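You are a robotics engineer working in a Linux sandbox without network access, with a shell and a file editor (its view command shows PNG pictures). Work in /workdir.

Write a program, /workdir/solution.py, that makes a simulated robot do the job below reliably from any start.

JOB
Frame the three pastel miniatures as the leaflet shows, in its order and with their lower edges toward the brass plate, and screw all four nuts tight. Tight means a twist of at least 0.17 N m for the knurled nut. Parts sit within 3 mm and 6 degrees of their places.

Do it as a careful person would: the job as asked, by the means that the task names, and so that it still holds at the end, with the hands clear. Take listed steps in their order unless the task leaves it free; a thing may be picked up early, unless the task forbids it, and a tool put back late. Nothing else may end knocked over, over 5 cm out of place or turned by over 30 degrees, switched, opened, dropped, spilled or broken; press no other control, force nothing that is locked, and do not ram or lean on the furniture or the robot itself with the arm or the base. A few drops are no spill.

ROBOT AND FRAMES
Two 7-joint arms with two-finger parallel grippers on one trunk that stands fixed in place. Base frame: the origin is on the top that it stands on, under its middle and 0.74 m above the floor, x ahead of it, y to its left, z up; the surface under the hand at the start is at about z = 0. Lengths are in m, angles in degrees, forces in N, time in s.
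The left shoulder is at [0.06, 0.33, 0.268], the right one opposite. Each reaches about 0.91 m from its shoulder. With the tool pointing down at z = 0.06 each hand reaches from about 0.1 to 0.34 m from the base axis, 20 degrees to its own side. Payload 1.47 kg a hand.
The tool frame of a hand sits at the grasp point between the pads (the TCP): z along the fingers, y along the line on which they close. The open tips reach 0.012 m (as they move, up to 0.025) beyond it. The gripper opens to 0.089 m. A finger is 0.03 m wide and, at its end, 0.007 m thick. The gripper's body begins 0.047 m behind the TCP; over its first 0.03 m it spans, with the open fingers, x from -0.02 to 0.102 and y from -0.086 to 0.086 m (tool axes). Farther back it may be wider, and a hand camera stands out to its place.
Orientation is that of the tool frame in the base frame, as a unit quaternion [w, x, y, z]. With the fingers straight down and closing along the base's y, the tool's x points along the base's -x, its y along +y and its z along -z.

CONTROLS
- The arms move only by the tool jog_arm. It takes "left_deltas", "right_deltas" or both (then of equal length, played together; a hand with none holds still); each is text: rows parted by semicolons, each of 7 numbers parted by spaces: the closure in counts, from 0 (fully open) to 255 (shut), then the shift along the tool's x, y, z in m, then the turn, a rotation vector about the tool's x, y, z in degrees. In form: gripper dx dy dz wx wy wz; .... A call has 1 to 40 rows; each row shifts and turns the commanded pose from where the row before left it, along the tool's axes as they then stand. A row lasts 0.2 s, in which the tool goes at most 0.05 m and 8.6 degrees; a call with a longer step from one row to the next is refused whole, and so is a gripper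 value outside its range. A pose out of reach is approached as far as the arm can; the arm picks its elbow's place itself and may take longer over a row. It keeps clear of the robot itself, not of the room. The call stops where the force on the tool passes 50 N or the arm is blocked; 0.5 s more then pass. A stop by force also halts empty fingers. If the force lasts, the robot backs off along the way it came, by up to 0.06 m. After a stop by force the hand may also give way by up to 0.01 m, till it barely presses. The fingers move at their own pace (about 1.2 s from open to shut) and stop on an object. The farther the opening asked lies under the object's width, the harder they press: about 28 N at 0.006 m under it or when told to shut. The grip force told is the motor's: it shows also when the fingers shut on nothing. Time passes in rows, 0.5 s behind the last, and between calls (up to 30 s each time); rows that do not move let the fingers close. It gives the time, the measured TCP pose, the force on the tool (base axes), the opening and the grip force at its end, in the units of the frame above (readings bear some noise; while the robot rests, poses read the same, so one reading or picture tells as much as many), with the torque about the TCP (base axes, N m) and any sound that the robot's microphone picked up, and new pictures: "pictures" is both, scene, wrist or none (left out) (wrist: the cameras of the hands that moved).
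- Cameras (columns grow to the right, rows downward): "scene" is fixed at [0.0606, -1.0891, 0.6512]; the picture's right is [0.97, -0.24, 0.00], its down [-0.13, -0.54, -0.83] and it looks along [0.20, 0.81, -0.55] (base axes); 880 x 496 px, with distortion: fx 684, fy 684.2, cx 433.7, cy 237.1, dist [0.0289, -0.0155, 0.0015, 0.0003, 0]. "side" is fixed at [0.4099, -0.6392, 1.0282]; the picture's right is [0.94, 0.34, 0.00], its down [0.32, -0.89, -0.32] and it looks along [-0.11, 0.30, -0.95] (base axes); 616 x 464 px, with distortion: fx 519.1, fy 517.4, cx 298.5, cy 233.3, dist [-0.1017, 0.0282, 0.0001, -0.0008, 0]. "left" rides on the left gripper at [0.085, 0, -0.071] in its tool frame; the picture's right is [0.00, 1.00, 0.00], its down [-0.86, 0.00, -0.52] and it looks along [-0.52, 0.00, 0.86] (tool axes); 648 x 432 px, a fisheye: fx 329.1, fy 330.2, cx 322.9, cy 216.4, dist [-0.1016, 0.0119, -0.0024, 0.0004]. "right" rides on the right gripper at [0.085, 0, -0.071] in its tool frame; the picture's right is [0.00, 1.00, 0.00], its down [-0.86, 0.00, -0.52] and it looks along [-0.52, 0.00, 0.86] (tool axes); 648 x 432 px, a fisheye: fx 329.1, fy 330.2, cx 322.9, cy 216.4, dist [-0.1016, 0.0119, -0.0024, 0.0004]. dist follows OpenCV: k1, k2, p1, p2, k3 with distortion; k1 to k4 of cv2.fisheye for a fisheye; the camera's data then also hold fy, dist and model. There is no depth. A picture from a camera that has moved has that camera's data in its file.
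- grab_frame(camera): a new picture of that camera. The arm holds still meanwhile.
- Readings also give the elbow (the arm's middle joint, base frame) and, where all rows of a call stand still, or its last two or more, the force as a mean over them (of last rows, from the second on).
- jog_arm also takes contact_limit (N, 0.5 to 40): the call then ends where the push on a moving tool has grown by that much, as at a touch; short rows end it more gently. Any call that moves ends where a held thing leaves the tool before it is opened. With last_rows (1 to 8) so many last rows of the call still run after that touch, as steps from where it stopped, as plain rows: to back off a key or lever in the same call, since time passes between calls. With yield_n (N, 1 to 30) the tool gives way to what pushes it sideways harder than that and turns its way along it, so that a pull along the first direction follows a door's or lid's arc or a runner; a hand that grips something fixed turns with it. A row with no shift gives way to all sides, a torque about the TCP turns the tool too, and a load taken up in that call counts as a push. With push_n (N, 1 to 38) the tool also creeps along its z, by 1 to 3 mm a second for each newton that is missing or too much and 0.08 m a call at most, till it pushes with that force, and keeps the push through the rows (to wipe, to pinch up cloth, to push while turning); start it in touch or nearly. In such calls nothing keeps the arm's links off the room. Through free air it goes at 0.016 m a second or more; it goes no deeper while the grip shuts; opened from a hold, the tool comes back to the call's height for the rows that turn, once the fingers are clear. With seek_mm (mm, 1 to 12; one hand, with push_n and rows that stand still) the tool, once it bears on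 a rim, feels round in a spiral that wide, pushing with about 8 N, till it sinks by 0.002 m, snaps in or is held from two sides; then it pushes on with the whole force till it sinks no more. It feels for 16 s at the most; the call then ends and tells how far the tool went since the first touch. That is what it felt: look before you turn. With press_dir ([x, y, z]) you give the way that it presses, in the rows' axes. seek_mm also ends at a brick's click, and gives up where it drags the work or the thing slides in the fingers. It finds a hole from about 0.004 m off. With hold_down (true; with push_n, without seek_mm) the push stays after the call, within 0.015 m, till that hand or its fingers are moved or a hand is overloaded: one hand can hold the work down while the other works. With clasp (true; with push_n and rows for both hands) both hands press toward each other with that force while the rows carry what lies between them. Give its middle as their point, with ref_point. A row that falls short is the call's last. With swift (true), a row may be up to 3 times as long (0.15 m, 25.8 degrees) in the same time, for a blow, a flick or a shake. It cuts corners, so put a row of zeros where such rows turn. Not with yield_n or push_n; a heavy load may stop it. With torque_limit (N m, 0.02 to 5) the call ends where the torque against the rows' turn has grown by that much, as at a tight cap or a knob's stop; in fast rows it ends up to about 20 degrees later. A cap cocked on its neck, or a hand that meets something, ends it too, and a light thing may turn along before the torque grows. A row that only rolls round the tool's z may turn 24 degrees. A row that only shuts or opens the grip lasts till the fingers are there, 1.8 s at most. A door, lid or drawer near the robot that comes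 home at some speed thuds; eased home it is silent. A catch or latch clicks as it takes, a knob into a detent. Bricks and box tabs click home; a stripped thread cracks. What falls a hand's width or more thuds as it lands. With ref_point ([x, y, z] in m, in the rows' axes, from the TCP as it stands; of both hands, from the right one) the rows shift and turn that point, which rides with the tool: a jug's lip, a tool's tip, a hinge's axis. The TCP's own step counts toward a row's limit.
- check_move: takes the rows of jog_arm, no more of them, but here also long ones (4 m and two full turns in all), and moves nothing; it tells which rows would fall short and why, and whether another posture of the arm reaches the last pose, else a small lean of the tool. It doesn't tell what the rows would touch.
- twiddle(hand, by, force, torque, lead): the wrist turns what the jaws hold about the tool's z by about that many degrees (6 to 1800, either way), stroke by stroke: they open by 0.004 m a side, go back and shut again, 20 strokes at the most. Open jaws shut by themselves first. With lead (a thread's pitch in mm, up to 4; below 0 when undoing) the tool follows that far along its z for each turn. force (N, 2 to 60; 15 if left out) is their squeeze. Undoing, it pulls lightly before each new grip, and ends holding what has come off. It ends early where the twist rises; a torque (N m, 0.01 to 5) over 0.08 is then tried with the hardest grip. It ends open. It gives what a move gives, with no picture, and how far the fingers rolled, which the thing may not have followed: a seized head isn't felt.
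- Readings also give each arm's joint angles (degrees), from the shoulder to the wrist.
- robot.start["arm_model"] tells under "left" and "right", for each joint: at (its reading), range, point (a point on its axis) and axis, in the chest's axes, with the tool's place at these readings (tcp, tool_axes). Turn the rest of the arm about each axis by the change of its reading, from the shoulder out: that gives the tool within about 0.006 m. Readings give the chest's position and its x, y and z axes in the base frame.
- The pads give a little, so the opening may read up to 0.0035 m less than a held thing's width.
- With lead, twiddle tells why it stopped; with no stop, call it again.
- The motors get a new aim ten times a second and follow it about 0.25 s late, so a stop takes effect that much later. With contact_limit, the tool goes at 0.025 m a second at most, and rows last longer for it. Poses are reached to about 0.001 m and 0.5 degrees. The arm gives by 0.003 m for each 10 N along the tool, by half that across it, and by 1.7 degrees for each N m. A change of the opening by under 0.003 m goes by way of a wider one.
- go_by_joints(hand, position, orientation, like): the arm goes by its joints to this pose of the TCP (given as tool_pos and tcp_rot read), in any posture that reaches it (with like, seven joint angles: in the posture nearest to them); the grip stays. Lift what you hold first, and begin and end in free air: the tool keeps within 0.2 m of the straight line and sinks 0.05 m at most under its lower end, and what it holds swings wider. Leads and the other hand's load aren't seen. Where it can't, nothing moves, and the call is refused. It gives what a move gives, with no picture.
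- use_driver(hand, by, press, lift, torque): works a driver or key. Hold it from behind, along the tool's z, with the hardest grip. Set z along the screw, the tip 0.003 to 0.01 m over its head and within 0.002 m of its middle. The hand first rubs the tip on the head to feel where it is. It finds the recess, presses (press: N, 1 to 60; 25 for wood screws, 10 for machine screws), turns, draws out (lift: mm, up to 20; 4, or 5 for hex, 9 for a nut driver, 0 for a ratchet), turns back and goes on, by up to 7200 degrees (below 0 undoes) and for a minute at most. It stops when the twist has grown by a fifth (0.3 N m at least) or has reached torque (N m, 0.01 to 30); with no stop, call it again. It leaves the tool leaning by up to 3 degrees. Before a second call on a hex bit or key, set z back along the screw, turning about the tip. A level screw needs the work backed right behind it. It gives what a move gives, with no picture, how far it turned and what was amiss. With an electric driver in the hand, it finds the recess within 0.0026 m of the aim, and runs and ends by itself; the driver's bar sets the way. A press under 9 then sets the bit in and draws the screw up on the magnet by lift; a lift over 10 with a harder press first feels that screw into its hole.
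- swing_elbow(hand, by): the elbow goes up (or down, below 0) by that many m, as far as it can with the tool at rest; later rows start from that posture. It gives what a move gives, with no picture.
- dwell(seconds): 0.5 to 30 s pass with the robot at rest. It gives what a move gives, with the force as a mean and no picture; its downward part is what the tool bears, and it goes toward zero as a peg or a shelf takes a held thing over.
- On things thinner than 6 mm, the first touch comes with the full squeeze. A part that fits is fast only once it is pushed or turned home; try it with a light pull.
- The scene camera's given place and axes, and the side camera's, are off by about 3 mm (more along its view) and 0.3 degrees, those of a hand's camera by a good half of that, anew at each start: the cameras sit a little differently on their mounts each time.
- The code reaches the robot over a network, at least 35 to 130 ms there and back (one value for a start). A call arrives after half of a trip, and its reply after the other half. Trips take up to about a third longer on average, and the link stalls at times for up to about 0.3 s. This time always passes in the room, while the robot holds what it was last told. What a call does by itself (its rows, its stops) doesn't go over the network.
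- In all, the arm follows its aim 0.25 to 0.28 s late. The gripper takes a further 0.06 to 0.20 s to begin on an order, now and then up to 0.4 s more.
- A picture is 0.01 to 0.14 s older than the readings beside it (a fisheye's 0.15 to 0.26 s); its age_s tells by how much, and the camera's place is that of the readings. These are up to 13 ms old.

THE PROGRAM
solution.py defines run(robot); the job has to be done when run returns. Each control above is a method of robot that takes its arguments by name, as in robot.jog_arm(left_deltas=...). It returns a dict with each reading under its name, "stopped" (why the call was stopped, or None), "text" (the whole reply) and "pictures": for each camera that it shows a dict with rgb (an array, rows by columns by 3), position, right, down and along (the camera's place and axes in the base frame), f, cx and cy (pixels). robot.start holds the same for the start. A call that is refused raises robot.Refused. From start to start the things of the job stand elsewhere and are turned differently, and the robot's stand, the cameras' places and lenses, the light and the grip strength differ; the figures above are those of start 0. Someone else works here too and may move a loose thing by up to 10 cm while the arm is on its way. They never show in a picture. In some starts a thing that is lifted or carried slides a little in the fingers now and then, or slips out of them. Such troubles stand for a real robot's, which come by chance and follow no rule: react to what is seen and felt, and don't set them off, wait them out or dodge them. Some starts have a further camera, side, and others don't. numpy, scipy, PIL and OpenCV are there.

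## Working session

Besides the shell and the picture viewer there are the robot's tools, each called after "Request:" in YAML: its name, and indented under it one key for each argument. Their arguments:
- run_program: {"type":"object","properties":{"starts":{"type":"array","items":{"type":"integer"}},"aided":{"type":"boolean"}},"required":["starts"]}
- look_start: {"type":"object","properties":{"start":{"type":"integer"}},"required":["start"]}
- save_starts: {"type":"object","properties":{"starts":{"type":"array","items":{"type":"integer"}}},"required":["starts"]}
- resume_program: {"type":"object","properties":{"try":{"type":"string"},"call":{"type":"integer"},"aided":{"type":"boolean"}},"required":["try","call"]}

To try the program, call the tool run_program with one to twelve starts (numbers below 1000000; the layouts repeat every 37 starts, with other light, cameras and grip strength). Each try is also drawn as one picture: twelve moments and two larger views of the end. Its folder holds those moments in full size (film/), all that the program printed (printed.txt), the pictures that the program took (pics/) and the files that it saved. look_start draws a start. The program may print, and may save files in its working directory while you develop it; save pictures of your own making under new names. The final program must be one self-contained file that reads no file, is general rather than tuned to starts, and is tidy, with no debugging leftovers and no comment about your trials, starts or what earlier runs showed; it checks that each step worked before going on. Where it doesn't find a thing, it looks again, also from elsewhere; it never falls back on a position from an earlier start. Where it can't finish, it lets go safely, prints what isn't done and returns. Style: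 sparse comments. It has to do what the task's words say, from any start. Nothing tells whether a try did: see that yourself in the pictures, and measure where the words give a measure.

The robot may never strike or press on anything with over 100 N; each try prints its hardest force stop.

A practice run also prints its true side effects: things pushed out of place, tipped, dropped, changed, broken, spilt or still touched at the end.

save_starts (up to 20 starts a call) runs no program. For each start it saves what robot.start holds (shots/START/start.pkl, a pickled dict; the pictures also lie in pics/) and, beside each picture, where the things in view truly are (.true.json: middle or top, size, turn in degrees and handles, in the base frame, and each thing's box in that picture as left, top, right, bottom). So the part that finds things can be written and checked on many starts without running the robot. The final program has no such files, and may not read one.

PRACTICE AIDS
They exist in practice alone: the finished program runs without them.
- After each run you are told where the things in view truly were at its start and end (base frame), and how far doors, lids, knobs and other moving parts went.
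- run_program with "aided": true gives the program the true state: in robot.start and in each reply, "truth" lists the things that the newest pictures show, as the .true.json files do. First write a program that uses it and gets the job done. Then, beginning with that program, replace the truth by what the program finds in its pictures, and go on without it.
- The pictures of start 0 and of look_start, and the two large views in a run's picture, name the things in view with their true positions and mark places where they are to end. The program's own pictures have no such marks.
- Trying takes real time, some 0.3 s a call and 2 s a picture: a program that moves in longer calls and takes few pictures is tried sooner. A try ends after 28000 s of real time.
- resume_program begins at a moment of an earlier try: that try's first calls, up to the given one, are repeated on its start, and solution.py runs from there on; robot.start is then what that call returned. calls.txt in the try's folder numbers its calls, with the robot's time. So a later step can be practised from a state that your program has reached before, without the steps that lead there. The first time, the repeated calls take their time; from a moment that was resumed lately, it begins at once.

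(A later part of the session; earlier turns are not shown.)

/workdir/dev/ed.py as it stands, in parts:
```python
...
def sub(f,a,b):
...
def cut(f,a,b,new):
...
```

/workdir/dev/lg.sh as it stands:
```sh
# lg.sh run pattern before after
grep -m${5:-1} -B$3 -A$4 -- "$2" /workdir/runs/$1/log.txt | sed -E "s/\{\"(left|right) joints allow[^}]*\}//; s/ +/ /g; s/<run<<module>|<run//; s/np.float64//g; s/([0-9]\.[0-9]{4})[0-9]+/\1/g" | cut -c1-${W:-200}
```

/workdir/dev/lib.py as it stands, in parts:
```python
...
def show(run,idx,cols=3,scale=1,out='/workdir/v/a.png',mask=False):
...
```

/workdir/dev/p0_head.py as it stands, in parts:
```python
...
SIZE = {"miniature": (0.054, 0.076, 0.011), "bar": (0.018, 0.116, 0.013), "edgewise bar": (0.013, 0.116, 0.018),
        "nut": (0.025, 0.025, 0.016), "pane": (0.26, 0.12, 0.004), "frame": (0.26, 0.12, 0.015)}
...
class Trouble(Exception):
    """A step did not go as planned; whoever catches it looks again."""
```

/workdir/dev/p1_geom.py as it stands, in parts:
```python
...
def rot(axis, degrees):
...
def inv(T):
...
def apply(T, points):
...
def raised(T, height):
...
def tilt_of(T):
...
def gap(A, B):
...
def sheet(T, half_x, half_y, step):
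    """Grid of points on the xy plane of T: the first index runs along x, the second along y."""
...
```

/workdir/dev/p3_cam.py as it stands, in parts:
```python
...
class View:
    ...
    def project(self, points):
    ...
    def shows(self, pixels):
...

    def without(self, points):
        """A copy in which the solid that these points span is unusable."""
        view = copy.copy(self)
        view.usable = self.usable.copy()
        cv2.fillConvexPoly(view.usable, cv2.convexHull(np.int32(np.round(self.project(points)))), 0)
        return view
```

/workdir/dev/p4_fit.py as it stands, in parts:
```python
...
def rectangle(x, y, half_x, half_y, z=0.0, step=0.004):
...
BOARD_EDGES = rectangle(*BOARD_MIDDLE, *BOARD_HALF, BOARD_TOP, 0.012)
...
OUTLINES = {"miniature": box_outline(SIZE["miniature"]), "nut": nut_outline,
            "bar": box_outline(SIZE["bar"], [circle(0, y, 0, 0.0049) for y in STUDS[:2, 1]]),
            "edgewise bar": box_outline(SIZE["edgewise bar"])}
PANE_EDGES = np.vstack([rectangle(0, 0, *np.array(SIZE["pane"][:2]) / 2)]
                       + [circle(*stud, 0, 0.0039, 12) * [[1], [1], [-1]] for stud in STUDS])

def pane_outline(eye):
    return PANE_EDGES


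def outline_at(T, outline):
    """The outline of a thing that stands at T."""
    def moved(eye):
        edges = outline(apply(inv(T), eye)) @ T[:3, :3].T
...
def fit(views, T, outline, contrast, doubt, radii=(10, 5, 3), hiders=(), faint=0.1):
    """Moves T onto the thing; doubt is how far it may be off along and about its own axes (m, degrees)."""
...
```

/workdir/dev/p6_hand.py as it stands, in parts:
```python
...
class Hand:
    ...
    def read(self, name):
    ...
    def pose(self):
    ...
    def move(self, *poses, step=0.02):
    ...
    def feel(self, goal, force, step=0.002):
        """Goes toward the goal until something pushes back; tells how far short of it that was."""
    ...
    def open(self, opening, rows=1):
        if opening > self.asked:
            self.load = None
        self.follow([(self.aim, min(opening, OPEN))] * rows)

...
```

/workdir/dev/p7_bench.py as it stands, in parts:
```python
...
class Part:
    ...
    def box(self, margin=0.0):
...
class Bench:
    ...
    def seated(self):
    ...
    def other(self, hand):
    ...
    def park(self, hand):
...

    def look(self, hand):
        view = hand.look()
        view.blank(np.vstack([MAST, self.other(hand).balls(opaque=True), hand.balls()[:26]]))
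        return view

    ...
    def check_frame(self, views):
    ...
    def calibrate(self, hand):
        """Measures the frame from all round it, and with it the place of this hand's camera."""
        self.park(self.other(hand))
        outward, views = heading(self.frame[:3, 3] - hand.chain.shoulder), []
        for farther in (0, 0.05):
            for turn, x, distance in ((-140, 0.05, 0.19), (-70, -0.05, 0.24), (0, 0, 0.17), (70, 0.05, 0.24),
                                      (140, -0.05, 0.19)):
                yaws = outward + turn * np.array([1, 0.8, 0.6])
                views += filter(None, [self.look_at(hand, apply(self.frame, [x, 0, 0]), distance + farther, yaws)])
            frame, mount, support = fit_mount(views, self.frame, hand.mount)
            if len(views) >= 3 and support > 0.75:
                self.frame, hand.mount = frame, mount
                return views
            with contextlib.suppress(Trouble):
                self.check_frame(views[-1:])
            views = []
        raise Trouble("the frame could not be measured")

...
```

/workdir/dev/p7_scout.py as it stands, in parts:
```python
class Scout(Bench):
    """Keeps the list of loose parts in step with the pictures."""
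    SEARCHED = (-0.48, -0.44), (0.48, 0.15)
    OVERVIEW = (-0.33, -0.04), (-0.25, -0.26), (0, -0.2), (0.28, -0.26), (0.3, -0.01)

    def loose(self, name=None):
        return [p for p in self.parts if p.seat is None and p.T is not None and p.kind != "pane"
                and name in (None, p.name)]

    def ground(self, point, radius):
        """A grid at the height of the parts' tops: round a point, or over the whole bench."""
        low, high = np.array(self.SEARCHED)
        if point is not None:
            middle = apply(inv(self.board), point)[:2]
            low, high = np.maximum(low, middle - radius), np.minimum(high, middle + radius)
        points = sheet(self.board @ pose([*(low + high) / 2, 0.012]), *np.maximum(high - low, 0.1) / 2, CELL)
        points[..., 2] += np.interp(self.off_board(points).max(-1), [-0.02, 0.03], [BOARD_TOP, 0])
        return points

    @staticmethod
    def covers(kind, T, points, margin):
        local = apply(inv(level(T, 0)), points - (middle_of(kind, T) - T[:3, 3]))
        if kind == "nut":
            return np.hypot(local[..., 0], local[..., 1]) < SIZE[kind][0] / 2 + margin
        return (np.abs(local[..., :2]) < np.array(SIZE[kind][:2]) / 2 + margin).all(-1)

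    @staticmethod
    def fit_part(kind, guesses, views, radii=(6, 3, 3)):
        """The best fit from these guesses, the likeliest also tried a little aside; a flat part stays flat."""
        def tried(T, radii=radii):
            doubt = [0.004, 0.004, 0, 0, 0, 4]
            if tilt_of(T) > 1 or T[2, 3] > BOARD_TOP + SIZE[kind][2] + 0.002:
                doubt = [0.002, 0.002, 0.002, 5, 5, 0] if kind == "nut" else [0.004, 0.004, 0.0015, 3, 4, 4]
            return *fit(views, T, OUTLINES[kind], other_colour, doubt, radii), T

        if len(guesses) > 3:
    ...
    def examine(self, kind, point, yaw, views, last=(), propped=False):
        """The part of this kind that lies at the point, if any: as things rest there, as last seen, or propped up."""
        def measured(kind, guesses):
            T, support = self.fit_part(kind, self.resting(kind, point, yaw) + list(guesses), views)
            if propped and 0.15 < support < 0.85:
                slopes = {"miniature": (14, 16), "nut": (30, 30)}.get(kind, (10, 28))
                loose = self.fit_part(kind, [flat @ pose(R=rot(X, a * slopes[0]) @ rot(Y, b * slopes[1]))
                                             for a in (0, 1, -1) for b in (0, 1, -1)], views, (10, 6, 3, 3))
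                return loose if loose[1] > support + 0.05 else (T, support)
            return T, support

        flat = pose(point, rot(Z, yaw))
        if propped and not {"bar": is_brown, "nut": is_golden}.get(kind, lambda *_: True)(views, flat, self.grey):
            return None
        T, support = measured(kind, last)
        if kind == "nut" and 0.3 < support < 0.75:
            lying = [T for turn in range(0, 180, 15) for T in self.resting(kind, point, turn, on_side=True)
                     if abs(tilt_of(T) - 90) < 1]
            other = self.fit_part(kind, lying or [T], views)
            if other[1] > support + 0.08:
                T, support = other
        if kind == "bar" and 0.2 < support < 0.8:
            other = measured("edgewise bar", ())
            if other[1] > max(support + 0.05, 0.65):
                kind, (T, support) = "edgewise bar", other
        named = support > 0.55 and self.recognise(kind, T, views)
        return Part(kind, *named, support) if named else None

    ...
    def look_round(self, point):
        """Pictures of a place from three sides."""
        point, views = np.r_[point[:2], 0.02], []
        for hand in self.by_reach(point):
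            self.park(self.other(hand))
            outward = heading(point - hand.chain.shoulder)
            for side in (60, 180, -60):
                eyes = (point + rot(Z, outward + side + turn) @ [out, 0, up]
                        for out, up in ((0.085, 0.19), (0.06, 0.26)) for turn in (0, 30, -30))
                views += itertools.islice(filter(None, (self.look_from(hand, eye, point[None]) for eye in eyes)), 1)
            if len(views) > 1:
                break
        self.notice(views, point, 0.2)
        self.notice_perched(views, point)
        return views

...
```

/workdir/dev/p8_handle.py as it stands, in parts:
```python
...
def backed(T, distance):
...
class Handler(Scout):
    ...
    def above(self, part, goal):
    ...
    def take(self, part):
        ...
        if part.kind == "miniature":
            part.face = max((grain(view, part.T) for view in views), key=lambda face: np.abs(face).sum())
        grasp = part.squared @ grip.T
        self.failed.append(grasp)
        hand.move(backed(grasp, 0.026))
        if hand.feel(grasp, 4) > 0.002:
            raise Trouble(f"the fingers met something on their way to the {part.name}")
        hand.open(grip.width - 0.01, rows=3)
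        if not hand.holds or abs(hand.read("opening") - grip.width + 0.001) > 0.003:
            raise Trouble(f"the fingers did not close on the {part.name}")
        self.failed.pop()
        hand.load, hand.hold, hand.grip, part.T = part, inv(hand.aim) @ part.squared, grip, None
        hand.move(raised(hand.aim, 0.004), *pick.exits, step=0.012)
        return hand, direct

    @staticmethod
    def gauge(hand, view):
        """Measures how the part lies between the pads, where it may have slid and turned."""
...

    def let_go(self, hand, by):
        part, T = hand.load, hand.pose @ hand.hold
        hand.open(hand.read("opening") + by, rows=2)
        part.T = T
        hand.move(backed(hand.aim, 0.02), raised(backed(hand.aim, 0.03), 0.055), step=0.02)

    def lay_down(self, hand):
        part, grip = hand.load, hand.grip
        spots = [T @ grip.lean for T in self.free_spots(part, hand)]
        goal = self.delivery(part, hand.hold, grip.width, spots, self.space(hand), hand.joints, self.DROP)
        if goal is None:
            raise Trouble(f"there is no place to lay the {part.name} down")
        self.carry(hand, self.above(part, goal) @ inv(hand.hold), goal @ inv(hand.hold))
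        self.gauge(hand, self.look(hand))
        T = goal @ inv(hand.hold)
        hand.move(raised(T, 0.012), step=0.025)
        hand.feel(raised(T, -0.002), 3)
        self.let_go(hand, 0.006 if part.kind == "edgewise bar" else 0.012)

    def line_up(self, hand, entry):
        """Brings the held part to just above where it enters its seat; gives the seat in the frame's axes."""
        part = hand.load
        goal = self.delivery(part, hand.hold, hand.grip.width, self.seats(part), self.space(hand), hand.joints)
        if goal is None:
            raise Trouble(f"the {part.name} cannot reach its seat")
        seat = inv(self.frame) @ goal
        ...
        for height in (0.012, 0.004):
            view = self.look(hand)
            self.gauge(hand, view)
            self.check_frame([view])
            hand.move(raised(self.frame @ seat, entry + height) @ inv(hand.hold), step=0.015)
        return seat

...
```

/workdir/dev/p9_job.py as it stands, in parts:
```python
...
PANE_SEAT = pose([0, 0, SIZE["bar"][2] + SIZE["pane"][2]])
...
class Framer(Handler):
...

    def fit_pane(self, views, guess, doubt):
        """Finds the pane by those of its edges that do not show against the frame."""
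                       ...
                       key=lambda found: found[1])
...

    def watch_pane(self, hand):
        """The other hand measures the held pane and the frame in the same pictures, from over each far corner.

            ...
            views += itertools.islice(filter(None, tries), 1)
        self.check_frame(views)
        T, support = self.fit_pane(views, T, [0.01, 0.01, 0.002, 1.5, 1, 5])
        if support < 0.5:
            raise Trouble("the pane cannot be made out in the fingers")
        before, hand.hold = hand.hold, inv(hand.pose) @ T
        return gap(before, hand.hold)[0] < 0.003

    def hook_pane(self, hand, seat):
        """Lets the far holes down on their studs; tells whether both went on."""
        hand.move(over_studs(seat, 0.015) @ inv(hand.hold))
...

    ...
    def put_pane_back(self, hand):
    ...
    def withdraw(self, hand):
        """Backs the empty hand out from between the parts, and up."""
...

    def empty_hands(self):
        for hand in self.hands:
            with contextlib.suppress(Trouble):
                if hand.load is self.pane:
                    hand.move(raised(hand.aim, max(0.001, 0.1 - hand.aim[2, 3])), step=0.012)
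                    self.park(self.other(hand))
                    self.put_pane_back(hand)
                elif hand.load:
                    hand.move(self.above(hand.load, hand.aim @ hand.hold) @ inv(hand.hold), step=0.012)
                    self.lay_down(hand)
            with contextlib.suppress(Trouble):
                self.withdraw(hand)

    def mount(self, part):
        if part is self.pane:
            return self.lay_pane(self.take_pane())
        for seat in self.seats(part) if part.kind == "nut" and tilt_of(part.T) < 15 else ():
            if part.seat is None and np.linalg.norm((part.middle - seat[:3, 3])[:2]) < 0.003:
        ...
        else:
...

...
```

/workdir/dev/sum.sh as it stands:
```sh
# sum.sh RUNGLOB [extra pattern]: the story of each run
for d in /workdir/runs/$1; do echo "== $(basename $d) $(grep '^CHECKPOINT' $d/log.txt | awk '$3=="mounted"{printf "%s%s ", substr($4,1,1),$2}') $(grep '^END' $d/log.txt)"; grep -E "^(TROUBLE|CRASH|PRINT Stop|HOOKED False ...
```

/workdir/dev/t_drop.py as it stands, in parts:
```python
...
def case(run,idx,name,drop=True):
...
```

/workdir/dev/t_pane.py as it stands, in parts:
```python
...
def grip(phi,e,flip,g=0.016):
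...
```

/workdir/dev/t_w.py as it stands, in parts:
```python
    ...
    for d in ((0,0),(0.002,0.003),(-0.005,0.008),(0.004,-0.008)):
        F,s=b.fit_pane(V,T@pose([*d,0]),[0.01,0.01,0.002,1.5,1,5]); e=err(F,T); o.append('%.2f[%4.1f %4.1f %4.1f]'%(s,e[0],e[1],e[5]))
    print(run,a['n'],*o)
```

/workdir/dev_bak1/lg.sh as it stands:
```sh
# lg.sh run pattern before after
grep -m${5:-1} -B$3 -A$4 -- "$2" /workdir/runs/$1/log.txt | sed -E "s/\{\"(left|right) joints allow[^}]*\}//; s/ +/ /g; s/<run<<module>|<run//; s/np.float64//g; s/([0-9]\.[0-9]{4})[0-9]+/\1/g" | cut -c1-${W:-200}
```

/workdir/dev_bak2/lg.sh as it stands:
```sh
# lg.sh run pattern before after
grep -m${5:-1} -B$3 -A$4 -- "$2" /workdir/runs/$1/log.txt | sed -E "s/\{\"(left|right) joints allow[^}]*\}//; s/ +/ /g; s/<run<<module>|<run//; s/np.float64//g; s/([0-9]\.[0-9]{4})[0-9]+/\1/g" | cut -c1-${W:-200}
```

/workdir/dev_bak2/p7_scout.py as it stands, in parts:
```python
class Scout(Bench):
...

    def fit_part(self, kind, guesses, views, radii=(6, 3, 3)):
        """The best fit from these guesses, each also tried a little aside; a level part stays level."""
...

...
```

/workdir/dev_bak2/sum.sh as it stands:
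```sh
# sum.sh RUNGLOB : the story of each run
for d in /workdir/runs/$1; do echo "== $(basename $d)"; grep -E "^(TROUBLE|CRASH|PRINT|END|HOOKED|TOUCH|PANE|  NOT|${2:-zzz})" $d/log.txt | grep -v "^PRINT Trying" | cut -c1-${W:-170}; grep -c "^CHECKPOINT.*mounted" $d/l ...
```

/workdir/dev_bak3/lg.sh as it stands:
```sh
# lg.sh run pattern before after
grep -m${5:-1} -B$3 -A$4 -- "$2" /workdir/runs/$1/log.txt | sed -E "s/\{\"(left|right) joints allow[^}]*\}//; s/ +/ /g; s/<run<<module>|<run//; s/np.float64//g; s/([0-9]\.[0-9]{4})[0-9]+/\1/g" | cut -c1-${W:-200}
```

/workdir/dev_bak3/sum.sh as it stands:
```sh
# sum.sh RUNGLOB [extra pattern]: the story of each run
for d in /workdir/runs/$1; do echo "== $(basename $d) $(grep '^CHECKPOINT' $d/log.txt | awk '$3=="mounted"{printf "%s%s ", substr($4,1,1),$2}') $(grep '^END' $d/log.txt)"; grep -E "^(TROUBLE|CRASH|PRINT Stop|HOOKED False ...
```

View /workdir/v/a.png

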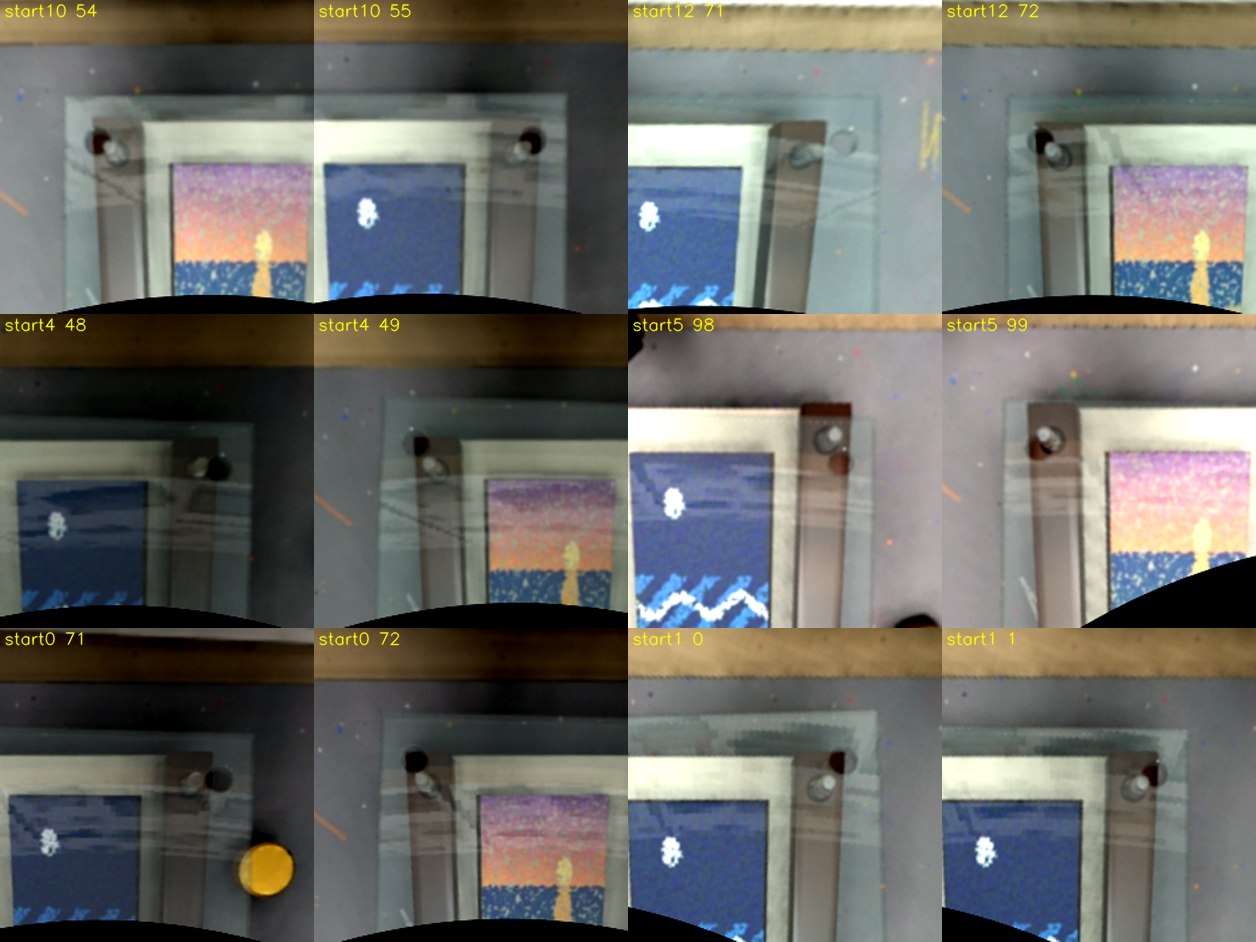

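```bash
cd /workdir/dev && cp -r /workdir/dev /workdir/dev_bak4 2>/dev/null; rm -f /workdir/dev_bak4/*.pkl; cat ed.py; python3 - <<'E'
from ed import *
cut('p3_cam.py','    def without(self, points):',None,'''    def without(self, solids):
        """A copy in which these solids, each spanned by points, are unusable."""
        view = copy.copy(self)
        view.usable = self.usable.copy()
        for points in solids:
            cv2.fillConvexPoly(view.usable, cv2.convexHull(np.int32(np.round(self.project(points)))), 0)
        return view
''') if False else None
E
```

```text
d='/workdir/dev/'
def sub(f,a,b):
    s=open(d+f).read(); assert s.count(a)==1,(f,a,s.count(a)); open(d+f,'w').write(s.replace(a,b))
def cut(f,a,b,new):
    s=open(d+f).read(); assert s.count(a)==1,(f,a,s.count(a)); i=s.index(a); j=s.index(b,i+1) if b else len(s); open(d+f,'w').write(s[:i]+new+s[j:])
```

```bash
cd /workdir/dev && python3 - <<'E'
from ed import *
cut('p3_cam.py','    def without(self, points):',None,'''    def without(self, solids):
        """A copy in which these solids, each spanned by points, are unusable."""
        view = copy.copy(self)
        view.usable = self.usable.copy()
        for points in solids:
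            cv2.fillConvexPoly(view.usable, cv2.convexHull(np.int32(np.round(self.project(points)))), 0)
        return view
''')
sub('p4_fit.py','''def pane_outline(eye):
    return PANE_EDGES
''','''def pane_outline(eye):
    return PANE_EDGES


def far_edge_outline(eye):
    return PANE_EDGES[PANE_EDGES[:, 0, 1] > SIZE["pane"][1] / 2 - 0.001]
''')
cut('p9_job.py','    def fit_pane(self','    def watch_pane','''    def fit_pane(self, views, guess):
        """Finds the pane by those of its edges that show against plain ground; also how much of its far edge shows."""
        frame = np.vstack([rectangle(0, 0, 0.1312, 0.0612, z)[:, 0] for z in (-0.015, 0)]
                          + [rectangle(0, 0, 0.129, 0.059, SIZE["bar"][2])[:, 0]])
        rim = [point + np.array([[0.008], [-0.008]]) * along + np.array([[[0.003]], [[-0.003]]]) * out
               for point, along, out in BOARD_EDGES]
        solids = [apply(self.frame, frame)] + [apply(self.board, patch.reshape(-1, 3)) for patch in rim]
        views, best = [view.without(solids) for view in views], (guess, 0.0, 0.0)
        for off in sorted(itertools.product((0, 1, -1), (0, 1, -1, 2, -2), (0, 1, -1)), key=np.linalg.norm):
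            start = guess @ pose([0.006 * off[0], 0.006 * off[1], 0], rot(Z, 3 * off[2]))
            T, support = fit(views, start, pane_outline, veiled_inside, [0.01, 0.01, 0.002, 1.5, 1, 5], (12, 6, 3),
                             faint=0.04)
            far = fit(views, T, far_edge_outline, veiled_inside, np.zeros(6), (3,), faint=0.04)[1]
            best = max(best, (T, support, far), key=lambda found: found[1] + found[2])
            if min(best[1:]) > 0.7:
                break
        return best

''')
E
sed -i "s/F,s=b.fit_pane(V,T@pose(\[\*d,0\]),\[0.01,0.01,0.002,1.5,1,5\]); e=err(F,T); o.append('%.2f\[%4.1f %4.1f %4.1f\]'%(s,e\[0\],e\[1\],e\[5\]))/F,s,f=b.fit_pane(V,T@pose([*d,0])); e=err(F,T); o.append('%.2f %.2f[%4.1f %4.1f %4.1f]'%(s,f,e[0],e[1],e[5]))/" t_w.py; time python3 t_w.py
```

```text
37
025_start0 49 0.72 0.68[-0.4 -0.8 -1.1] 0.70 0.66[-0.3 -0.2 -0.8] 0.68 0.64[-0.1  0.6 -1.0] 0.68 0.64[-0.0  0.7 -1.0]
025_start0 51 0.84 0.83[-0.5 -0.9 -1.0] 0.84 0.83[-0.4 -0.9 -1.0] 0.84 0.83[-0.5 -0.9 -1.1] 0.86 0.83[-0.4 -0.9 -1.0]
026_start1 48 0.89 0.92[-1.1 -0.9  1.3] 0.89 0.92[-1.1 -0.9  1.3] 0.88 0.92[-1.1 -0.9  1.3] 0.75 0.91[-1.0 -0.9  1.3]
026_start1 50 0.95 0.99[-1.8 -0.1 -0.0] 0.95 0.99[-1.8 -0.1 -0.0] 0.90 1.00[-0.4  0.5  0.5] 0.95 0.99[-1.8 -0.1 -0.0]
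026_start10 52 0.71 0.65[-0.4  0.1 -0.5] 0.70 0.65[-0.5  0.1 -0.5] 0.70 0.65[-0.5  0.0 -0.5] 0.70 0.65[-0.4  0.1 -0.5]
026_start10 54 0.65 0.67[ 0.8 -0.1  0.1] 0.64 0.64[ 0.7 -0.1  0.1] 0.64 0.64[ 0.7 -0.1  0.1] 0.63 0.65[ 0.7 -0.2  0.1]
026_start11 50 0.81 0.70[-1.1 -0.3  1.2] 0.78 0.74[-0.8  0.5  1.0] 0.77 0.70[-1.1 -0.2  1.1] 0.77 0.73[-0.8  0.4  1.0]
026_start11 52 0.91 0.89[-1.4 -0.8  0.3] 0.91 0.89[-1.4 -0.8  0.3] 0.91 0.89[-1.4 -0.8  0.3] 0.91 0.89[-1.4 -0.8  0.3]
026_start12 69 0.63 0.63[ 0.2 -0.4 -1.7] 0.71 0.50[ 0.2 -0.2 -1.6] 0.67 0.53[ 0.2  0.5 -1.4] 0.64 0.63[ 0.2 -0.4 -1.7]
026_start12 71 0.71 0.86[ 0.2  0.5 -0.2] 0.71 0.86[ 0.3  0.5 -0.2] 0.70 0.86[ 0.3  0.5 -0.2] 0.69 0.88[ 0.4  0.3 -0.1]
026_start20 57 0.74 0.71[ 0.0  0.3 -1.6] 0.74 0.71[ 0.0  0.3 -1.6] 0.74 0.71[ 0.0  0.3 -1.6] 0.74 0.71[ 0.1  0.3 -1.6]
026_start20 59 0.73 0.70[-0.0 -0.2  0.3] 0.74 0.69[-0.1 -0.3  0.4] 0.71 0.70[ 0.0 -0.1  0.3] 0.73 0.70[-0.0 -0.2  0.4]
026_start32 48 0.80 0.84[-0.3 -0.1  0.9] 0.81 0.84[-0.3 -0.1  0.9] 0.74 0.86[-1.1  0.0  0.7] 0.80 0.84[-0.3 -0.1  0.9]
026_start32 50 0.85 0.91[-1.8 -0.2 -0.3] 0.85 0.91[-1.7 -0.2 -0.3] 0.86 0.90[-1.7 -0.2 -0.3] 0.88 0.92[-0.7 -0.1 -0.1]
026_start35 48 0.73 0.71[ 0.1 -0.3 -2.1] 0.73 0.71[ 0.1 -0.3 -2.1] 0.73 0.71[ 0.0 -0.3 -2.1] 0.73 0.71[ 0.1 -0.3 -2.1]
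026_start35 50 0.82 0.79[ 0.2  0.6  0.1] 0.78 0.78[ 0.3  0.6  0.1] 0.79 0.78[ 0.2  0.6  0.1] 0.82 0.78[ 0.3  0.6  0.1]
026_start4 48 0.59 0.49[-0.2  0.5 -2.0] 0.62 0.52[-0.2  0.2 -2.1] 0.60 0.51[-0.2  0.1 -2.2] 0.59 0.49[-0.2  0.5 -2.0]
026_start4 50 0.71 0.40[-0.8 -0.8 -1.5] 0.71 0.40[-0.8 -0.9 -1.5] 0.71 0.40[-0.7 -0.9 -1.5] 0.72 0.39[-0.6 -0.6 -1.4]
026_start5 96 0.59 0.73[ 2.6 19.6 -2.3] 0.59 0.78[ 2.1 21.6 -2.0] 0.64 0.75[ 1.2 24.8 -1.8] 0.64 0.56[ 0.7  0.6 -1.5]
026_start5 98 0.98 0.00[-1.5 -1.2 -0.5] 0.98 0.00[-1.5  2.6 -0.6] 0.98 0.00[-1.5 -1.2 -0.5] 0.98 0.00[-1.5 -1.4 -0.4]
028_start12 60 0.72 0.75[ 0.4  0.2 -0.8] 0.72 0.75[ 0.4  0.2 -0.8] 0.72 0.75[ 0.4  0.2 -0.8] 0.73 0.75[ 0.4  0.2 -0.8]
028_start12 62 0.75 0.75[ 0.7  0.6  0.1] 0.74 0.75[ 0.7  0.6  0.1] 0.75 0.74[ 0.6  0.7 -0.0] 0.71 0.75[ 0.7  0.6  0.1]
029_start0 71 0.70 0.63[-0.2 -0.4 -1.4] 0.66 0.62[-0.2 -0.5 -1.3] 0.66 0.62[-0.2  0.3 -1.6] 0.68 0.58[-0.3 -0.5 -1.4]
029_start0 73 0.77 0.76[-0.6 -0.7 -1.1] 0.83 0.76[-0.6 -0.6 -1.1] 0.81 0.75[-0.6 -0.7 -1.1] 0.81 0.75[-0.6 -0.7 -1.1]
029_start12 60 0.71 0.82[ 0.5  0.0 -0.0] 0.77 0.85[ 0.1  0.3 -0.2] 0.78 0.89[ 0.1  0.3 -0.2] 0.70 0.85[ 0.5  0.0 -0.0]
029_start12 62 0.76 0.66[ 0.9  0.3 -0.3] 0.77 0.69[ 0.7  0.5 -0.3] 0.74 0.66[ 0.9  0.3 -0.3] 0.77 0.70[ 0.8  0.5 -0.3]
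029_start24 72 0.80 0.89[-1.3 -0.7  0.7] 0.84 0.86[-1.2 -1.0  0.8] 0.82 0.84[-1.2 -0.8  0.7] 0.86 0.86[-1.2 -1.1  0.8]
029_start24 74 0.84 0.87[-1.5  0.4  0.3] 0.82 0.88[-1.5  0.4  0.3] 0.84 0.87[-1.5  0.4  0.3] 0.88 0.87[-2.6 -0.3 -0.2]
029_start3 79 0.88 0.89[-1.3 -0.7  1.4] 0.88 0.89[-1.3 -0.7  1.4] 0.88 0.89[-1.4 -0.6  1.4] 0.77 0.87[-1.1 -1.0  1.6]
029_start3 81 0.84 0.88[-1.3 -0.5 -0.2] 0.83 0.88[-1.3 -0.5 -0.2] 0.82 0.87[-1.4 -0.5 -0.2] 0.84 0.87[-1.3 -0.6 -0.2]
015_start1 0 0.53 0.55[-2.2 -1.8 -0.2] 0.53 0.55[-2.2 -1.8 -0.2] 0.53 0.54[-2.1 -1.6 -0.2] 0.53 0.54[-2.2 -1.7 -0.2]
016_start4 0 0.69 0.62[ 0.1 -0.6 -3.2] 0.69 0.64[-0.0 -0.7 -3.3] 0.69 0.61[ 0.0 -0.6 -3.3] 0.69 0.63[ 0.1 -0.7 -3.3]
016_start4 2 0.73 0.71[ 0.2  0.5 -0.0] 0.74 0.70[ 0.1  0.4 -0.1] 0.74 0.70[ 0.1  0.6 -0.1] 0.74 0.71[ 0.1  0.5 -0.1]
018_start1 0 0.87 0.85[-2.0 -0.9  1.8] 0.86 0.85[-2.0 -0.9  1.8] 0.86 0.85[-2.0 -0.9  1.8] 0.70 0.79[-1.5 -1.6  2.2]
018_start1 2 0.79 0.88[-2.1 -1.1 -0.0] 0.79 0.88[-2.1 -1.1 -0.0] 0.70 0.74[-2.2 -0.7 -0.2] 0.79 0.89[-2.2 -1.2  0.0]
019_start4 0 0.63 0.59[-0.1 -0.2 -3.2] 0.63 0.59[-0.2 -0.2 -3.2] 0.62 0.59[-0.1 -0.2 -3.2] 0.63 0.63[-0.1 -0.9 -2.8]
019_start4 2 0.80 0.77[ 0.7  0.8  0.1] 0.80 0.77[ 0.7  0.8  0.1] 0.77 0.77[ 0.7  0.9  0.2] 0.80 0.77[ 0.7  0.8  0.2]
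real	1m20.120s
user	1m19.616s
sys	0m0.592s
```

```bash
cd /workdir && N=30 sh dev/sum.sh '026_start5' ; N=30 sh dev/sum.sh '026_start11'; N=30 sh dev/sum.sh '027_start33'; grep -h -E '^   !!' runs/02[0-7]*/log.txt | grep -i slip | cut -c1-220
```

```text
== 026_start5 s80 b109 m291 b326 b421 p509  
T insert the moonlight cannot reach its seat
 @ 124 trouble moonlight
T insert the moonlight cannot reach its seat
 @ 156 trouble moonlight
T insert the moonlight cannot reach its seat
 @ 188 trouble moonlight
T insert the moonlight cannot reach its seat
 @ 220 trouble moonlight
T take the moonlight slipped out of the fingers
 @ 252 trouble moonlight
T insert the bar cannot reach its seat
 @ 344 trouble bar
T lay_down the bar slipped out of the fingers
T insert the bar cannot reach its seat
 @ 375 trouble bar
HOOKED False
T take the nut slipped out of the fingers
 @ 524 trouble nut
== 026_start11 s88 b117 m146 b176 b205 p255 n291 n361  END real 1350s cpu 56s undone ['nut', 'nut']
 gauged birch SLID [ 0.2 0.46 -2.73 -2.86 -0. 0. ] off [-0.7 -0.6 -0.7] yaw -90/-90 tilt 3/3
T screw_on the nut slipped out of the fingers
 @ 307 trouble nut
CRASH Traceback (most recent call last):
== 027_start33  END real 450s cpu 2s undone ['bar', 'pane', 'nut', 'nut', 'nut', 'nut']
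CRASH Traceback (most recent call last):
   !! r dwell the nut slipped out of the fingers look<look<t o 0.0889 [-0.1649 -0.7194  0.2802]
   !! r jog_arm the sunset slipped out of the fingers follow<move<carry<line_up o 0.0438 [ 0.5021 -0.1739  0.1075]
   !! l jog_arm the nut slipped out of the fingers follow<move<carry<line_up o 0.0156 [ 0.3958 -0.039   0.1093]
   !! l jog_arm the moonlight slipped out of the fingers follow<move<take o 0.0443 [0.2629 0.4133 0.0897]
   !! l jog_arm the bar slipped out of the fingers follow<move<carry<line_up o 0.0089 [0.4286 0.1314 0.1104]
   !! r jog_arm the moonlight slipped out of the fingers follow<move<take o 0.0442 [ 0.4082 -0.5954  0.1112]
   !! r jog_arm the bar slipped out of the fingers follow<move<lay_down o 0.0085 [ 0.409  -0.5926  0.0455]
   !! r jog_arm the nut slipped out of the fingers follow<move<take o 0.0156 [ 0.694  -0.5715  0.1111]
```

```bash
cd /workdir && grep -v -E '^    (view|[lr] go_)' runs/029_start27/log.txt | sed -n '/INJECT drop bar/,$p' | sed -E "s/\{\"(left|right) joints allow[^}]*\}//; s/ +/ /g; s/<run<<module>|<run//; s/np.float64//g" | grep -v '^ [lr] jog' | cut -c1-220 | head -90
```

```text
INJECT drop bar 21 25
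 !! r jog_arm the bar slipped out of the fingers follow<move<carry o 0.0085 [ 0.4744 -0.1539 0.1098] t224.0 25
TROUBLE in insert the bar slipped out of the fingers
PRINT Trying again: the bar slipped out of the fingers.
CHECKPOINT 155 recover bar
 > look_round
 loose nut[ 747 -345 18] nut[ 432 -416 12]t31 nut[ 459 -476 8] nut[ 316 -294 14]t46 bar[ 745 -524 17]
 perched; missing [] [('bar', '0.79', 'off [ 0.2 0.1 -0.1] yaw -45/-45 tilt 47/45')]
MOUNT bar
TROUBLE in locate the bar is not where it was seen
PRINT Trying again: the bar is not where it was seen.
CHECKPOINT 171 recover bar
 > look_round
 loose nut[ 747 -345 18] nut[ 432 -416 12]t31 nut[ 459 -476 8] nut[ 316 -294 14]t46 bar[ 745 -524 17]
 perched; missing [] [('edgewise bar', '0.79', 'off [ 0.3 -0.2 -0. ] yaw -45/-45 tilt 42/45')]
MOUNT bar
 located bar off [-0.3 0.4 -1. ] yaw -45/-45 tilt 47/45
 loose nut[ 747 -345 18] nut[ 432 -416 12]t31 nut[ 459 -476 8] nut[ 316 -294 14]t46 bar[ 745 -524 17] barE[ 474 -155 38]t47
 located bar off [-0.5 0.2 -1. ] yaw -45/-45 tilt 47/45
 ARRIVE off [1.1 2.3 5.8] follow<open<take<mount<assemble
TROUBLE in take the fingers did not close on the bar
PRINT Trying again: the fingers did not close on the bar.
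CHECKPOINT 194 recover bar
 ARRIVE off [ -0.8 -1.9 -20.4] follow<move<withdraw<empty_hands<recover<assemble
TROUBLE in arrive stopped in row 3 (right hand): the held thing left the tool; the commanded pose is now the measured one
 > look_round
 loose nut[ 747 -345 18] nut[ 432 -416 12]t31 nut[ 459 -476 8] nut[ 316 -294 14]t46 bar[ 745 -524 17]
 perched; missing ['bar'] []
 > look_round
 loose nut[ 748 -345 18] nut[ 432 -416 12]t31 nut[ 459 -476 8] nut[ 316 -294 14]t46 bar[ 745 -524 17]
 perched; missing ['bar'] []
 > look_round
 loose nut[ 748 -345 18] nut[ 432 -416 12]t31 nut[ 459 -476 8] nut[ 316 -294 14]t46 bar[ 745 -524 17]
 perched; missing [] [('edgewise bar', '0.79', 'off [-0.6 -0.1 -0. ] yaw -46/-45 tilt 48/43')]
MOUNT bar
 located bar off [-0.6 -0.9 -0.8] yaw -47/-45 tilt 47/43
 loose nut[ 748 -345 18] nut[ 432 -416 12]t31 nut[ 459 -476 8] nut[ 316 -294 14]t46 bar[ 745 -524 17] barE[ 474 -156 38]t47
 located bar off [ 0.4 0.4 -0.9] yaw -45/-45 tilt 46/43
 ARRIVE off [0.5 2.3 6.2] follow<open<take<mount<assemble
TROUBLE in take the fingers did not close on the bar
PRINT Trying again: the fingers did not close on the bar.
CHECKPOINT 237 recover bar
 ARRIVE off [ -0.4 -2.7 -20.5] follow<move<withdraw<empty_hands<recover<assemble
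TROUBLE in arrive stopped in row 3 (right hand): the held thing left the tool; the commanded pose is now the measured one
 > look_round
 loose nut[ 748 -345 18] nut[ 432 -416 12]t31 nut[ 459 -476 8] nut[ 316 -294 14]t46 bar[ 745 -524 17]
 perched; missing [] [('bar', '0.72', 'off [-0.8 0.3 -0.2] yaw -45/-45 tilt 43/45')]
MOUNT bar
 located bar off [-0.8 0.4 -0.2] yaw -45/-45 tilt 43/45
 loose nut[ 748 -345 18] nut[ 432 -416 12]t31 nut[ 459 -476 8] nut[ 316 -294 14]t46 bar[ 745 -524 17] bar[ 475 -155 39]t43
 located bar off [-0.9 0.2 -0.2] yaw -45/-45 tilt 43/45
TROUBLE in take the fingers did not close on the bar
PRINT Trying again: the fingers did not close on the bar.
CHECKPOINT 262 recover bar
 > look_round
 loose nut[ 748 -345 18] nut[ 432 -416 12]t31 nut[ 459 -476 8] nut[ 316 -294 14]t46 bar[ 745 -524 17]
 perched; missing ['bar'] []
 > look_round
 loose nut[ 748 -345 18] nut[ 432 -416 12]t31 nut[ 459 -476 8] nut[ 316 -294 14]t46 bar[ 745 -524 17]
 perched; missing ['bar'] []
 > look_round
 loose nut[ 748 -345 18] nut[ 432 -416 12]t31 nut[ 459 -476 8] nut[ 316 -294 14]t46 bar[ 745 -524 17] nut[ 329 -284 36]t91
 perched; missing ['bar'] []
 loose nut[ 748 -344 18] nut[ 431 -417 13]t91 nut[ 459 -476 8] nut[ 309 -300 13]t95 bar[ 746 -523 17]
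 loose nut[ 747 -345 18] nut[ 431 -416 13]t30 nut[ 459 -476 8] nut[ 308 -300 14]t89 bar[ 745 -523 17]
 perched; missing [] [('edgewise bar', '0.69', 'off [ 6. -4.1 8.8] yaw -46/92 tilt 6/90')]
MOUNT bar
 located bar off [0. 0. 0.4] yaw -46/92 tilt 0/90
 loose nut[ 747 -345 18] nut[ 431 -416 13]t30 nut[ 459 -476 8] nut[ 308 -300 14]t89 bar[ 745 -523 17] barE[ 476 -155 34]
TROUBLE in take the bar needs another grip
PRINT Trying again: the bar needs another grip.
CHECKPOINT 366 recover bar
 > look_round
 loose nut[ 747 -345 18] nut[ 431 -416 13]t30 nut[ 459 -476 8] nut[ 308 -300 14]t89 bar[ 745 -523 17]
 perched; missing ['bar'] []
 > look_round
 loose nut[ 748 -345 18] nut[ 431 -416 13]t30 nut[ 459 -476 8] nut[ 308 -300 14]t89 bar[ 745 -523 17]
 perched; missing ['bar'] []
 > look_round
 loose nut[ 748 -345 18] nut[ 431 -416 13]t30 nut[ 459 -476 8] nut[ 308 -300 14]t89 bar[ 745 -523 17]
 perched; missing ['bar'] []
 loose nut[ 748 -344 18] nut[ 431 -416 12]t31 nut[ 458 -476 8] nut[ 309 -300 12]t94 bar[ 746 -523 17]
 ARRIVE off [-3. -0.1 -0.1] swing<go<<genexpr><park<tour<search<<lambda>
 loose nut[ 747 -345 18] nut[ 431 -416 13]t30 nut[ 459 -476 8] nut[ 309 -300 13]t87 bar[ 745 -524 17]
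 perched; missing ['bar'] []
 > look_round
 loose nut[ 747 -345 18] nut[ 431 -416 13]t30 nut[ 459 -476 8] nut[ 309 -300 13]t87 bar[ 745 -524 17]
 perched; missing ['bar'] []
MOUNT bar
 located bar off [ 0.6 -0.5 -0.5] yaw 46/46 tilt 0/0
```

```bash
cd /workdir && W=170 sh dev/lg.sh 029_start27 'did not close on the bar' 5 5 5 | grep -v view | head -60
```

```text
 located bar off [-0.5 0.2 -1. ] yaw -45/-45 tilt 47/45
 r jog #192 329s [ 0.4738 -0.1542 0.0902] o0.0358 F [0.3, -0.4, -0.2] follow<move<take
 r jog #193 332s [ 0.4735 -0.1551 0.0654] o0.0358 F [-0.9, -0.2, -0.1] feel<take
 r jog #194 334s [ 0.4748 -0.1524 0.0715] o0.0011 F [-3.9, 1.1, 11.2] follow<open<take
 ARRIVE off [1.1 2.3 5.8] follow<open<take<mount<assemble
TROUBLE in take the fingers did not close on the bar
PRINT Trying again: the fingers did not close on the bar.
CHECKPOINT 194 recover bar
 r jog #195 335s [ 0.474 -0.1543 0.0751] o0.0038 F [0.8, 0.6, 0.9] stopped in row 3 (right hand): the held thing left the tool; the commanded pose is now the measured one
 ARRIVE off [ -0.8 -1.9 -20.4] follow<move<withdraw<empty_hands<recover<assemble
TROUBLE in arrive stopped in row 3 (right hand): the held thing left the tool; the commanded pose is now the measured one
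 r jog #196 336s [ 0.4727 -0.155 0.1196] o0.0038 F [0.6, 0.4, 0.2] follow<move<withdraw
--
 located bar off [ 0.4 0.4 -0.9] yaw -45/-45 tilt 46/43
 r jog #235 459s [ 0.4751 -0.1547 0.0928] o0.0347 F [-0.1, -0.5, 0.0] follow<move<take
 r jog #236 462s [ 0.4753 -0.1549 0.0654] o0.0347 F [0.8, -0.4, 0.5] feel<take
 r jog #237 464s [ 0.476 -0.1523 0.072 ] o0.0011 F [-5.0, 2.0, 11.9] follow<open<take
 ARRIVE off [0.5 2.3 6.2] follow<open<take<mount<assemble
TROUBLE in take the fingers did not close on the bar
PRINT Trying again: the fingers did not close on the bar.
CHECKPOINT 237 recover bar
 r jog #238 466s [ 0.4755 -0.155 0.0755] o0.0040 F [-0.1, -0.3, 0.3] stopped in row 3 (right hand): the held thing left the tool; the commanded pose is now the measured o
 ARRIVE off [ -0.4 -2.7 -20.5] follow<move<withdraw<empty_hands<recover<assemble
TROUBLE in arrive stopped in row 3 (right hand): the held thing left the tool; the commanded pose is now the measured one
 r jog #239 467s [ 0.4746 -0.1548 0.1198] o0.0040 F [-0.4, 0.6, -0.4] follow<move<withdraw
--
 located bar off [-0.9 0.2 -0.2] yaw -45/-45 tilt 43/45
 r jog #260 522s [ 0.4883 -0.1417 0.0872] o0.0397 F [-0.7, 1.0, -0.7] follow<move<take
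 r jog #261 525s [ 0.4886 -0.1424 0.0607] o0.0397 F [0.2, 1.0, 0.3] feel<take
 r jog #262 527s [ 0.4882 -0.1426 0.0607] o0.0132 F [-0.2, -1.0, -0.8] follow<open<take
TROUBLE in take the fingers did not close on the bar
PRINT Trying again: the fingers did not close on the bar.
CHECKPOINT 262 recover bar
 r jog #263 528s [ 0.4882 -0.1426 0.0607] o0.0257 F [0.4, -0.1, -0.6] follow<open<withdraw
 r jog #264 530s [ 0.488 -0.1429 0.0856] o0.0257 F [-0.5, 0.2, 0.4] follow<move<withdraw
 r jog #265 531s [ 0.489 -0.1427 0.13 ] o0.0257 F [0.4, -0.2, 1.1] follow<move<withdraw
```

```bash
cd /workdir && cat dev/t_drop.py; grep -n -E 'CHECKPOINT|view [0-9]+ .*look_round' runs/029_start27/log.txt | awk '{print $1,$2,$3,$4}' | sed -n 1,200p | tr '\n' ';' | cut -c1-2500
```

```text
exec(open('/workdir/dev/lib.py').read())
def case(run,idx,name,drop=True):
    R=records(run); r=R[idx[0]]; b=bench(r); views=[mkview(R[i]) for i in idx]; t=time.time()
    b.parts=[p for p in b.parts if p.T is not None]
    pt=np.mean([v.eye for v in views],0)*[1,1,0]+0.02*Z
    b.notice(views,pt,0.2); m=b.missing(); b.notice_perched(views,pt)
    print(run,idx,m,b.missing(),'%.0fs'%(time.time()-t),[(p.kind[0],vs_truth(p,r)) for p in b.loose(name)])
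case('028_start27',(47,48,49),'moonlight')
38:CHECKPOINT 49 surveyed ;73:CHECKPOINT 79 mounted sunset;108:CHECKPOINT 109 mounted birch;143:CHECKPOINT 139 mounted moonlight;166:CHECKPOINT 155 recover bar;169: view 36 r;171: view 37 r;173: view 38 r;184:CHECKPOINT 171 recover bar;187: view 41 r;189: view 42 r;191: view 43 r;212:CHECKPOINT 194 recover bar;219: view 47 r;221: view 48 r;223: view 49 r;228: view 50 r;230: view 51 r;232: view 52 r;237: view 53 r;239: view 54 r;241: view 55 r;262:CHECKPOINT 237 recover bar;269: view 59 r;271: view 60 r;273: view 61 r;293:CHECKPOINT 262 recover bar;299: view 65 r;301: view 66 r;303: view 67 r;308: view 68 r;310: view 69 r;312: view 70 r;317: view 71 r;319: view 72 r;321: view 73 r;385:CHECKPOINT 366 recover bar;388: view 95 r;390: view 96 r;392: view 97 r;397: view 98 r;399: view 99 r;401: view 100 r;406: view 101 r;408: view 102 r;410: view 103 r;468: view 123 r;470: view 124 r;472: view 125 r;498:CHECKPOINT 487 recover bar;501: view 129 r;503: view 130 r;505: view 131 r;510: view 132 r;512: view 133 r;514: view 134 r;519: view 135 r;521: view 136 r;523: view 137 r;550:CHECKPOINT 536 recover bar;553: view 142 r;555: view 143 r;557: view 144 r;560:CHECKPOINT 545 moved bar;563: view 145 r;565: view 146 r;567: view 147 r;572: view 148 r;574: view 149 r;576: view 150 r;633: view 170 r;635: view 171 r;637: view 172 r;694:CHECKPOINT 686 recover bar;709: view 183 r;711: view 184 r;713: view 185 r;718: view 186 r;720: view 187 r;722: view 188 r;727: view 189 r;729: view 190 r;731: view 191 r;795:CHECKPOINT 795 recover bar;798: view 213 r;800: view 214 r;802: view 215 r;
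```

```bash
cd /workdir/dev && python3 - <<'E'
from ed import *
# pane
cut('p9_job.py','''        self.check_frame(views)
        T, support = self.fit_pane(''','    def hook_pane','''        self.check_frame(views)
        T, support, far = self.fit_pane(views, T)
        if support < 0.45:
            return False
        # A far edge that does not show lies over the frame, so the pane is nearer than it was thought to be.
        before, hand.hold = hand.hold, inv(hand.pose) @ T @ pose([0, -0.006 * (far < 0.25), 0])
        return gap(before, hand.hold)[0] < 0.003

''')
sub('p9_job.py','''            best = max(best, (T, support, far), key=lambda found: found[1] + found[2])
''','''            best = max(best, (T, support, far), key=lambda found: found[1] + found[2] - 25 * gap(found[0], guess)[0])
''')
sub('p9_job.py','''            self.park(self.other(hand))
            seat = self.frame @ PANE_SEAT @ pose([0, aside, 0])
''','''            self.try_park(self.other(hand))
            seat = self.frame @ PANE_SEAT @ pose([0, aside, 0])
''')
cut('p9_job.py','    def empty_hands','    def mount','''    def empty_hands(self):
        for hand in self.hands:
            with contextlib.suppress(Trouble):
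                if hand.load is self.pane:
                    hand.move(raised(hand.aim, max(0.001, 0.1 - hand.aim[2, 3])), step=0.012)
                    self.try_park(self.other(hand))
                    self.put_pane_back(hand)
                elif hand.load:
                    hand.move(self.above(hand.load, hand.aim @ hand.hold) @ inv(hand.hold), step=0.012)
                    self.lay_down(hand)
            with contextlib.suppress(Trouble):
                if hand.load:
                    hand.feel(raised(hand.aim, -0.12), 3)
                    self.let_go(hand, 0.012)
                self.withdraw(hand)

''')
sub('p9_job.py','''        with contextlib.suppress(Trouble):
            framer.park(hand)
''','''        framer.try_park(hand)
''')
sub('p7_bench.py','''    def look(self, hand):
''','''    def try_park(self, hand):
        with contextlib.suppress(Trouble):
            self.park(hand)

    def look(self, hand):
''')
# let go keeps the part's place
sub('p6_hand.py','''        if opening > self.asked:
            self.load = None
''','''        if self.load and opening > self.asked:
            self.load.T, self.load = self.pose @ self.hold, None
''')
cut('p8_handle.py','    def let_go','    def lay_down','''    @staticmethod
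    def let_go(hand, by):
        hand.open(hand.read("opening") + by, rows=2)
        hand.move(backed(hand.aim, 0.02), raised(backed(hand.aim, 0.03), 0.055), step=0.02)

''')
sub('p8_handle.py','''        self.gauge(hand, self.look(hand))
        T = goal @ inv(hand.hold)
''','''        view = self.look(hand)
        with contextlib.suppress(Trouble):
            self.gauge(hand, view)
        T = goal @ inv(hand.hold)
''')
sub('p8_handle.py','''        if not hand.holds or abs(hand.read("opening") - grip.width + 0.001) > 0.003:
            raise Trouble(f"the fingers did not close on the {part.name}")
''','''        as_planned = abs(hand.read("opening") - grip.width + 0.001) < 0.003
        rolled_over = part.name == "bar" and tilt_of(part.T) > 15 and 0.011 < hand.read("opening") < 0.021
        if not (hand.holds and (as_planned or rolled_over)):
            raise Trouble(f"the fingers did not close on the {part.name}")
''')
sub('p8_handle.py','''        return hand, direct

    @staticmethod
    def gauge''','''        return hand, direct and as_planned

    @staticmethod
    def gauge''')
# search area
cut('p7_scout.py','''        low, high = np.array(self.SEARCHED)
''','''        points = sheet(self.board @ pose([*(low''','''        low, high = np.array(self.SEARCHED)
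        if point is not None:
            middle = apply(inv(self.board), point)[:2]
            low, high = middle - radius, np.minimum([1, high[1]], middle + radius)
''')
sub('p7_scout.py','SEARCHED = (-0.48, -0.44), (0.48, 0.15)','SEARCHED = (-0.54, -0.44), (0.54, 0.15)')
sub('p7_scout.py','''            if other[1] > max(support + 0.05, 0.65):''','''            if other[1] > max(support + 0.05, 0.65) and tilt_of(other[0]) < 30:''')
sub('p7_scout.py','''    @staticmethod
    def fit_part(kind, guesses, views, radii=(6, 3, 3)):''','''    def fit_part(self, kind, guesses, views, radii=(6, 3, 3)):''')
sub('p7_scout.py','''            return *fit(views, T, OUTLINES[kind], other_colour, doubt, radii), T
''','''            hiders = [p.box(-0.001) for p in self.seated() if p.kind == "miniature"] if kind != "miniature" else ()
            return *fit(views, T, OUTLINES[kind], other_colour, doubt, radii, hiders), T
''')
E
cat > t_d2.py <<'E'
exec(open('/workdir/dev/t_drop.py').read().split("case('028")[0])
for idx in ((36,37,38),(47,48,49),(50,51,52),(65,66,67),(68,69,70),(71,72,73),(95,96,97),(98,99,100)): case('029_start27',idx,'bar')
E
python3 t_d2.py; python3 -c "
from lib import *
show('029_start27',(47,48,49,65,66,67),3,0.7)"
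```

```text
029_start27 (36, 37, 38) ['bar'] [] 52s [('b', 'bar s1.00 off [ 0.4 -0.7 -0.5] yaw 46/46 tilt 0/0'), ('b', 'bar s0.78 off [ 0.2  0.  -0.1] yaw -45/-45 tilt 47/45')]
029_start27 (47, 48, 49) ['bar'] [] 40s [('b', 'bar s1.00 off [ 0.4 -0.7 -0.5] yaw 46/46 tilt 0/0'), ('b', 'bar s0.78 off [0.2 0.2 0.1] yaw -45/-45 tilt 45/43')]
029_start27 (50, 51, 52) ['bar'] ['bar'] 24s [('b', 'bar s1.00 off [ 0.4 -0.7 -0.5] yaw 46/46 tilt 0/0')]
029_start27 (65, 66, 67) ['bar'] ['bar'] 30s [('b', 'bar s1.00 off [ 0.4 -0.7 -0.5] yaw 46/46 tilt 0/0')]
029_start27 (68, 69, 70) ['bar'] ['bar'] 29s [('b', 'bar s1.00 off [ 0.4 -0.7 -0.5] yaw 46/46 tilt 0/0')]
029_start27 (71, 72, 73) ['bar'] ['bar'] 12s [('b', 'bar s1.00 off [ 0.4 -0.7 -0.5] yaw 46/46 tilt 0/0')]
029_start27 (95, 96, 97) ['bar'] ['bar'] 25s [('b', 'bar s1.00 off [ 0.2 -0.4 -0.5] yaw 46/46 tilt 0/0')]
029_start27 (98, 99, 100) ['bar'] ['bar'] 37s [('b', 'bar s1.00 off [ 0.2 -0.4 -0.5] yaw 46/46 tilt 0/0')]
```

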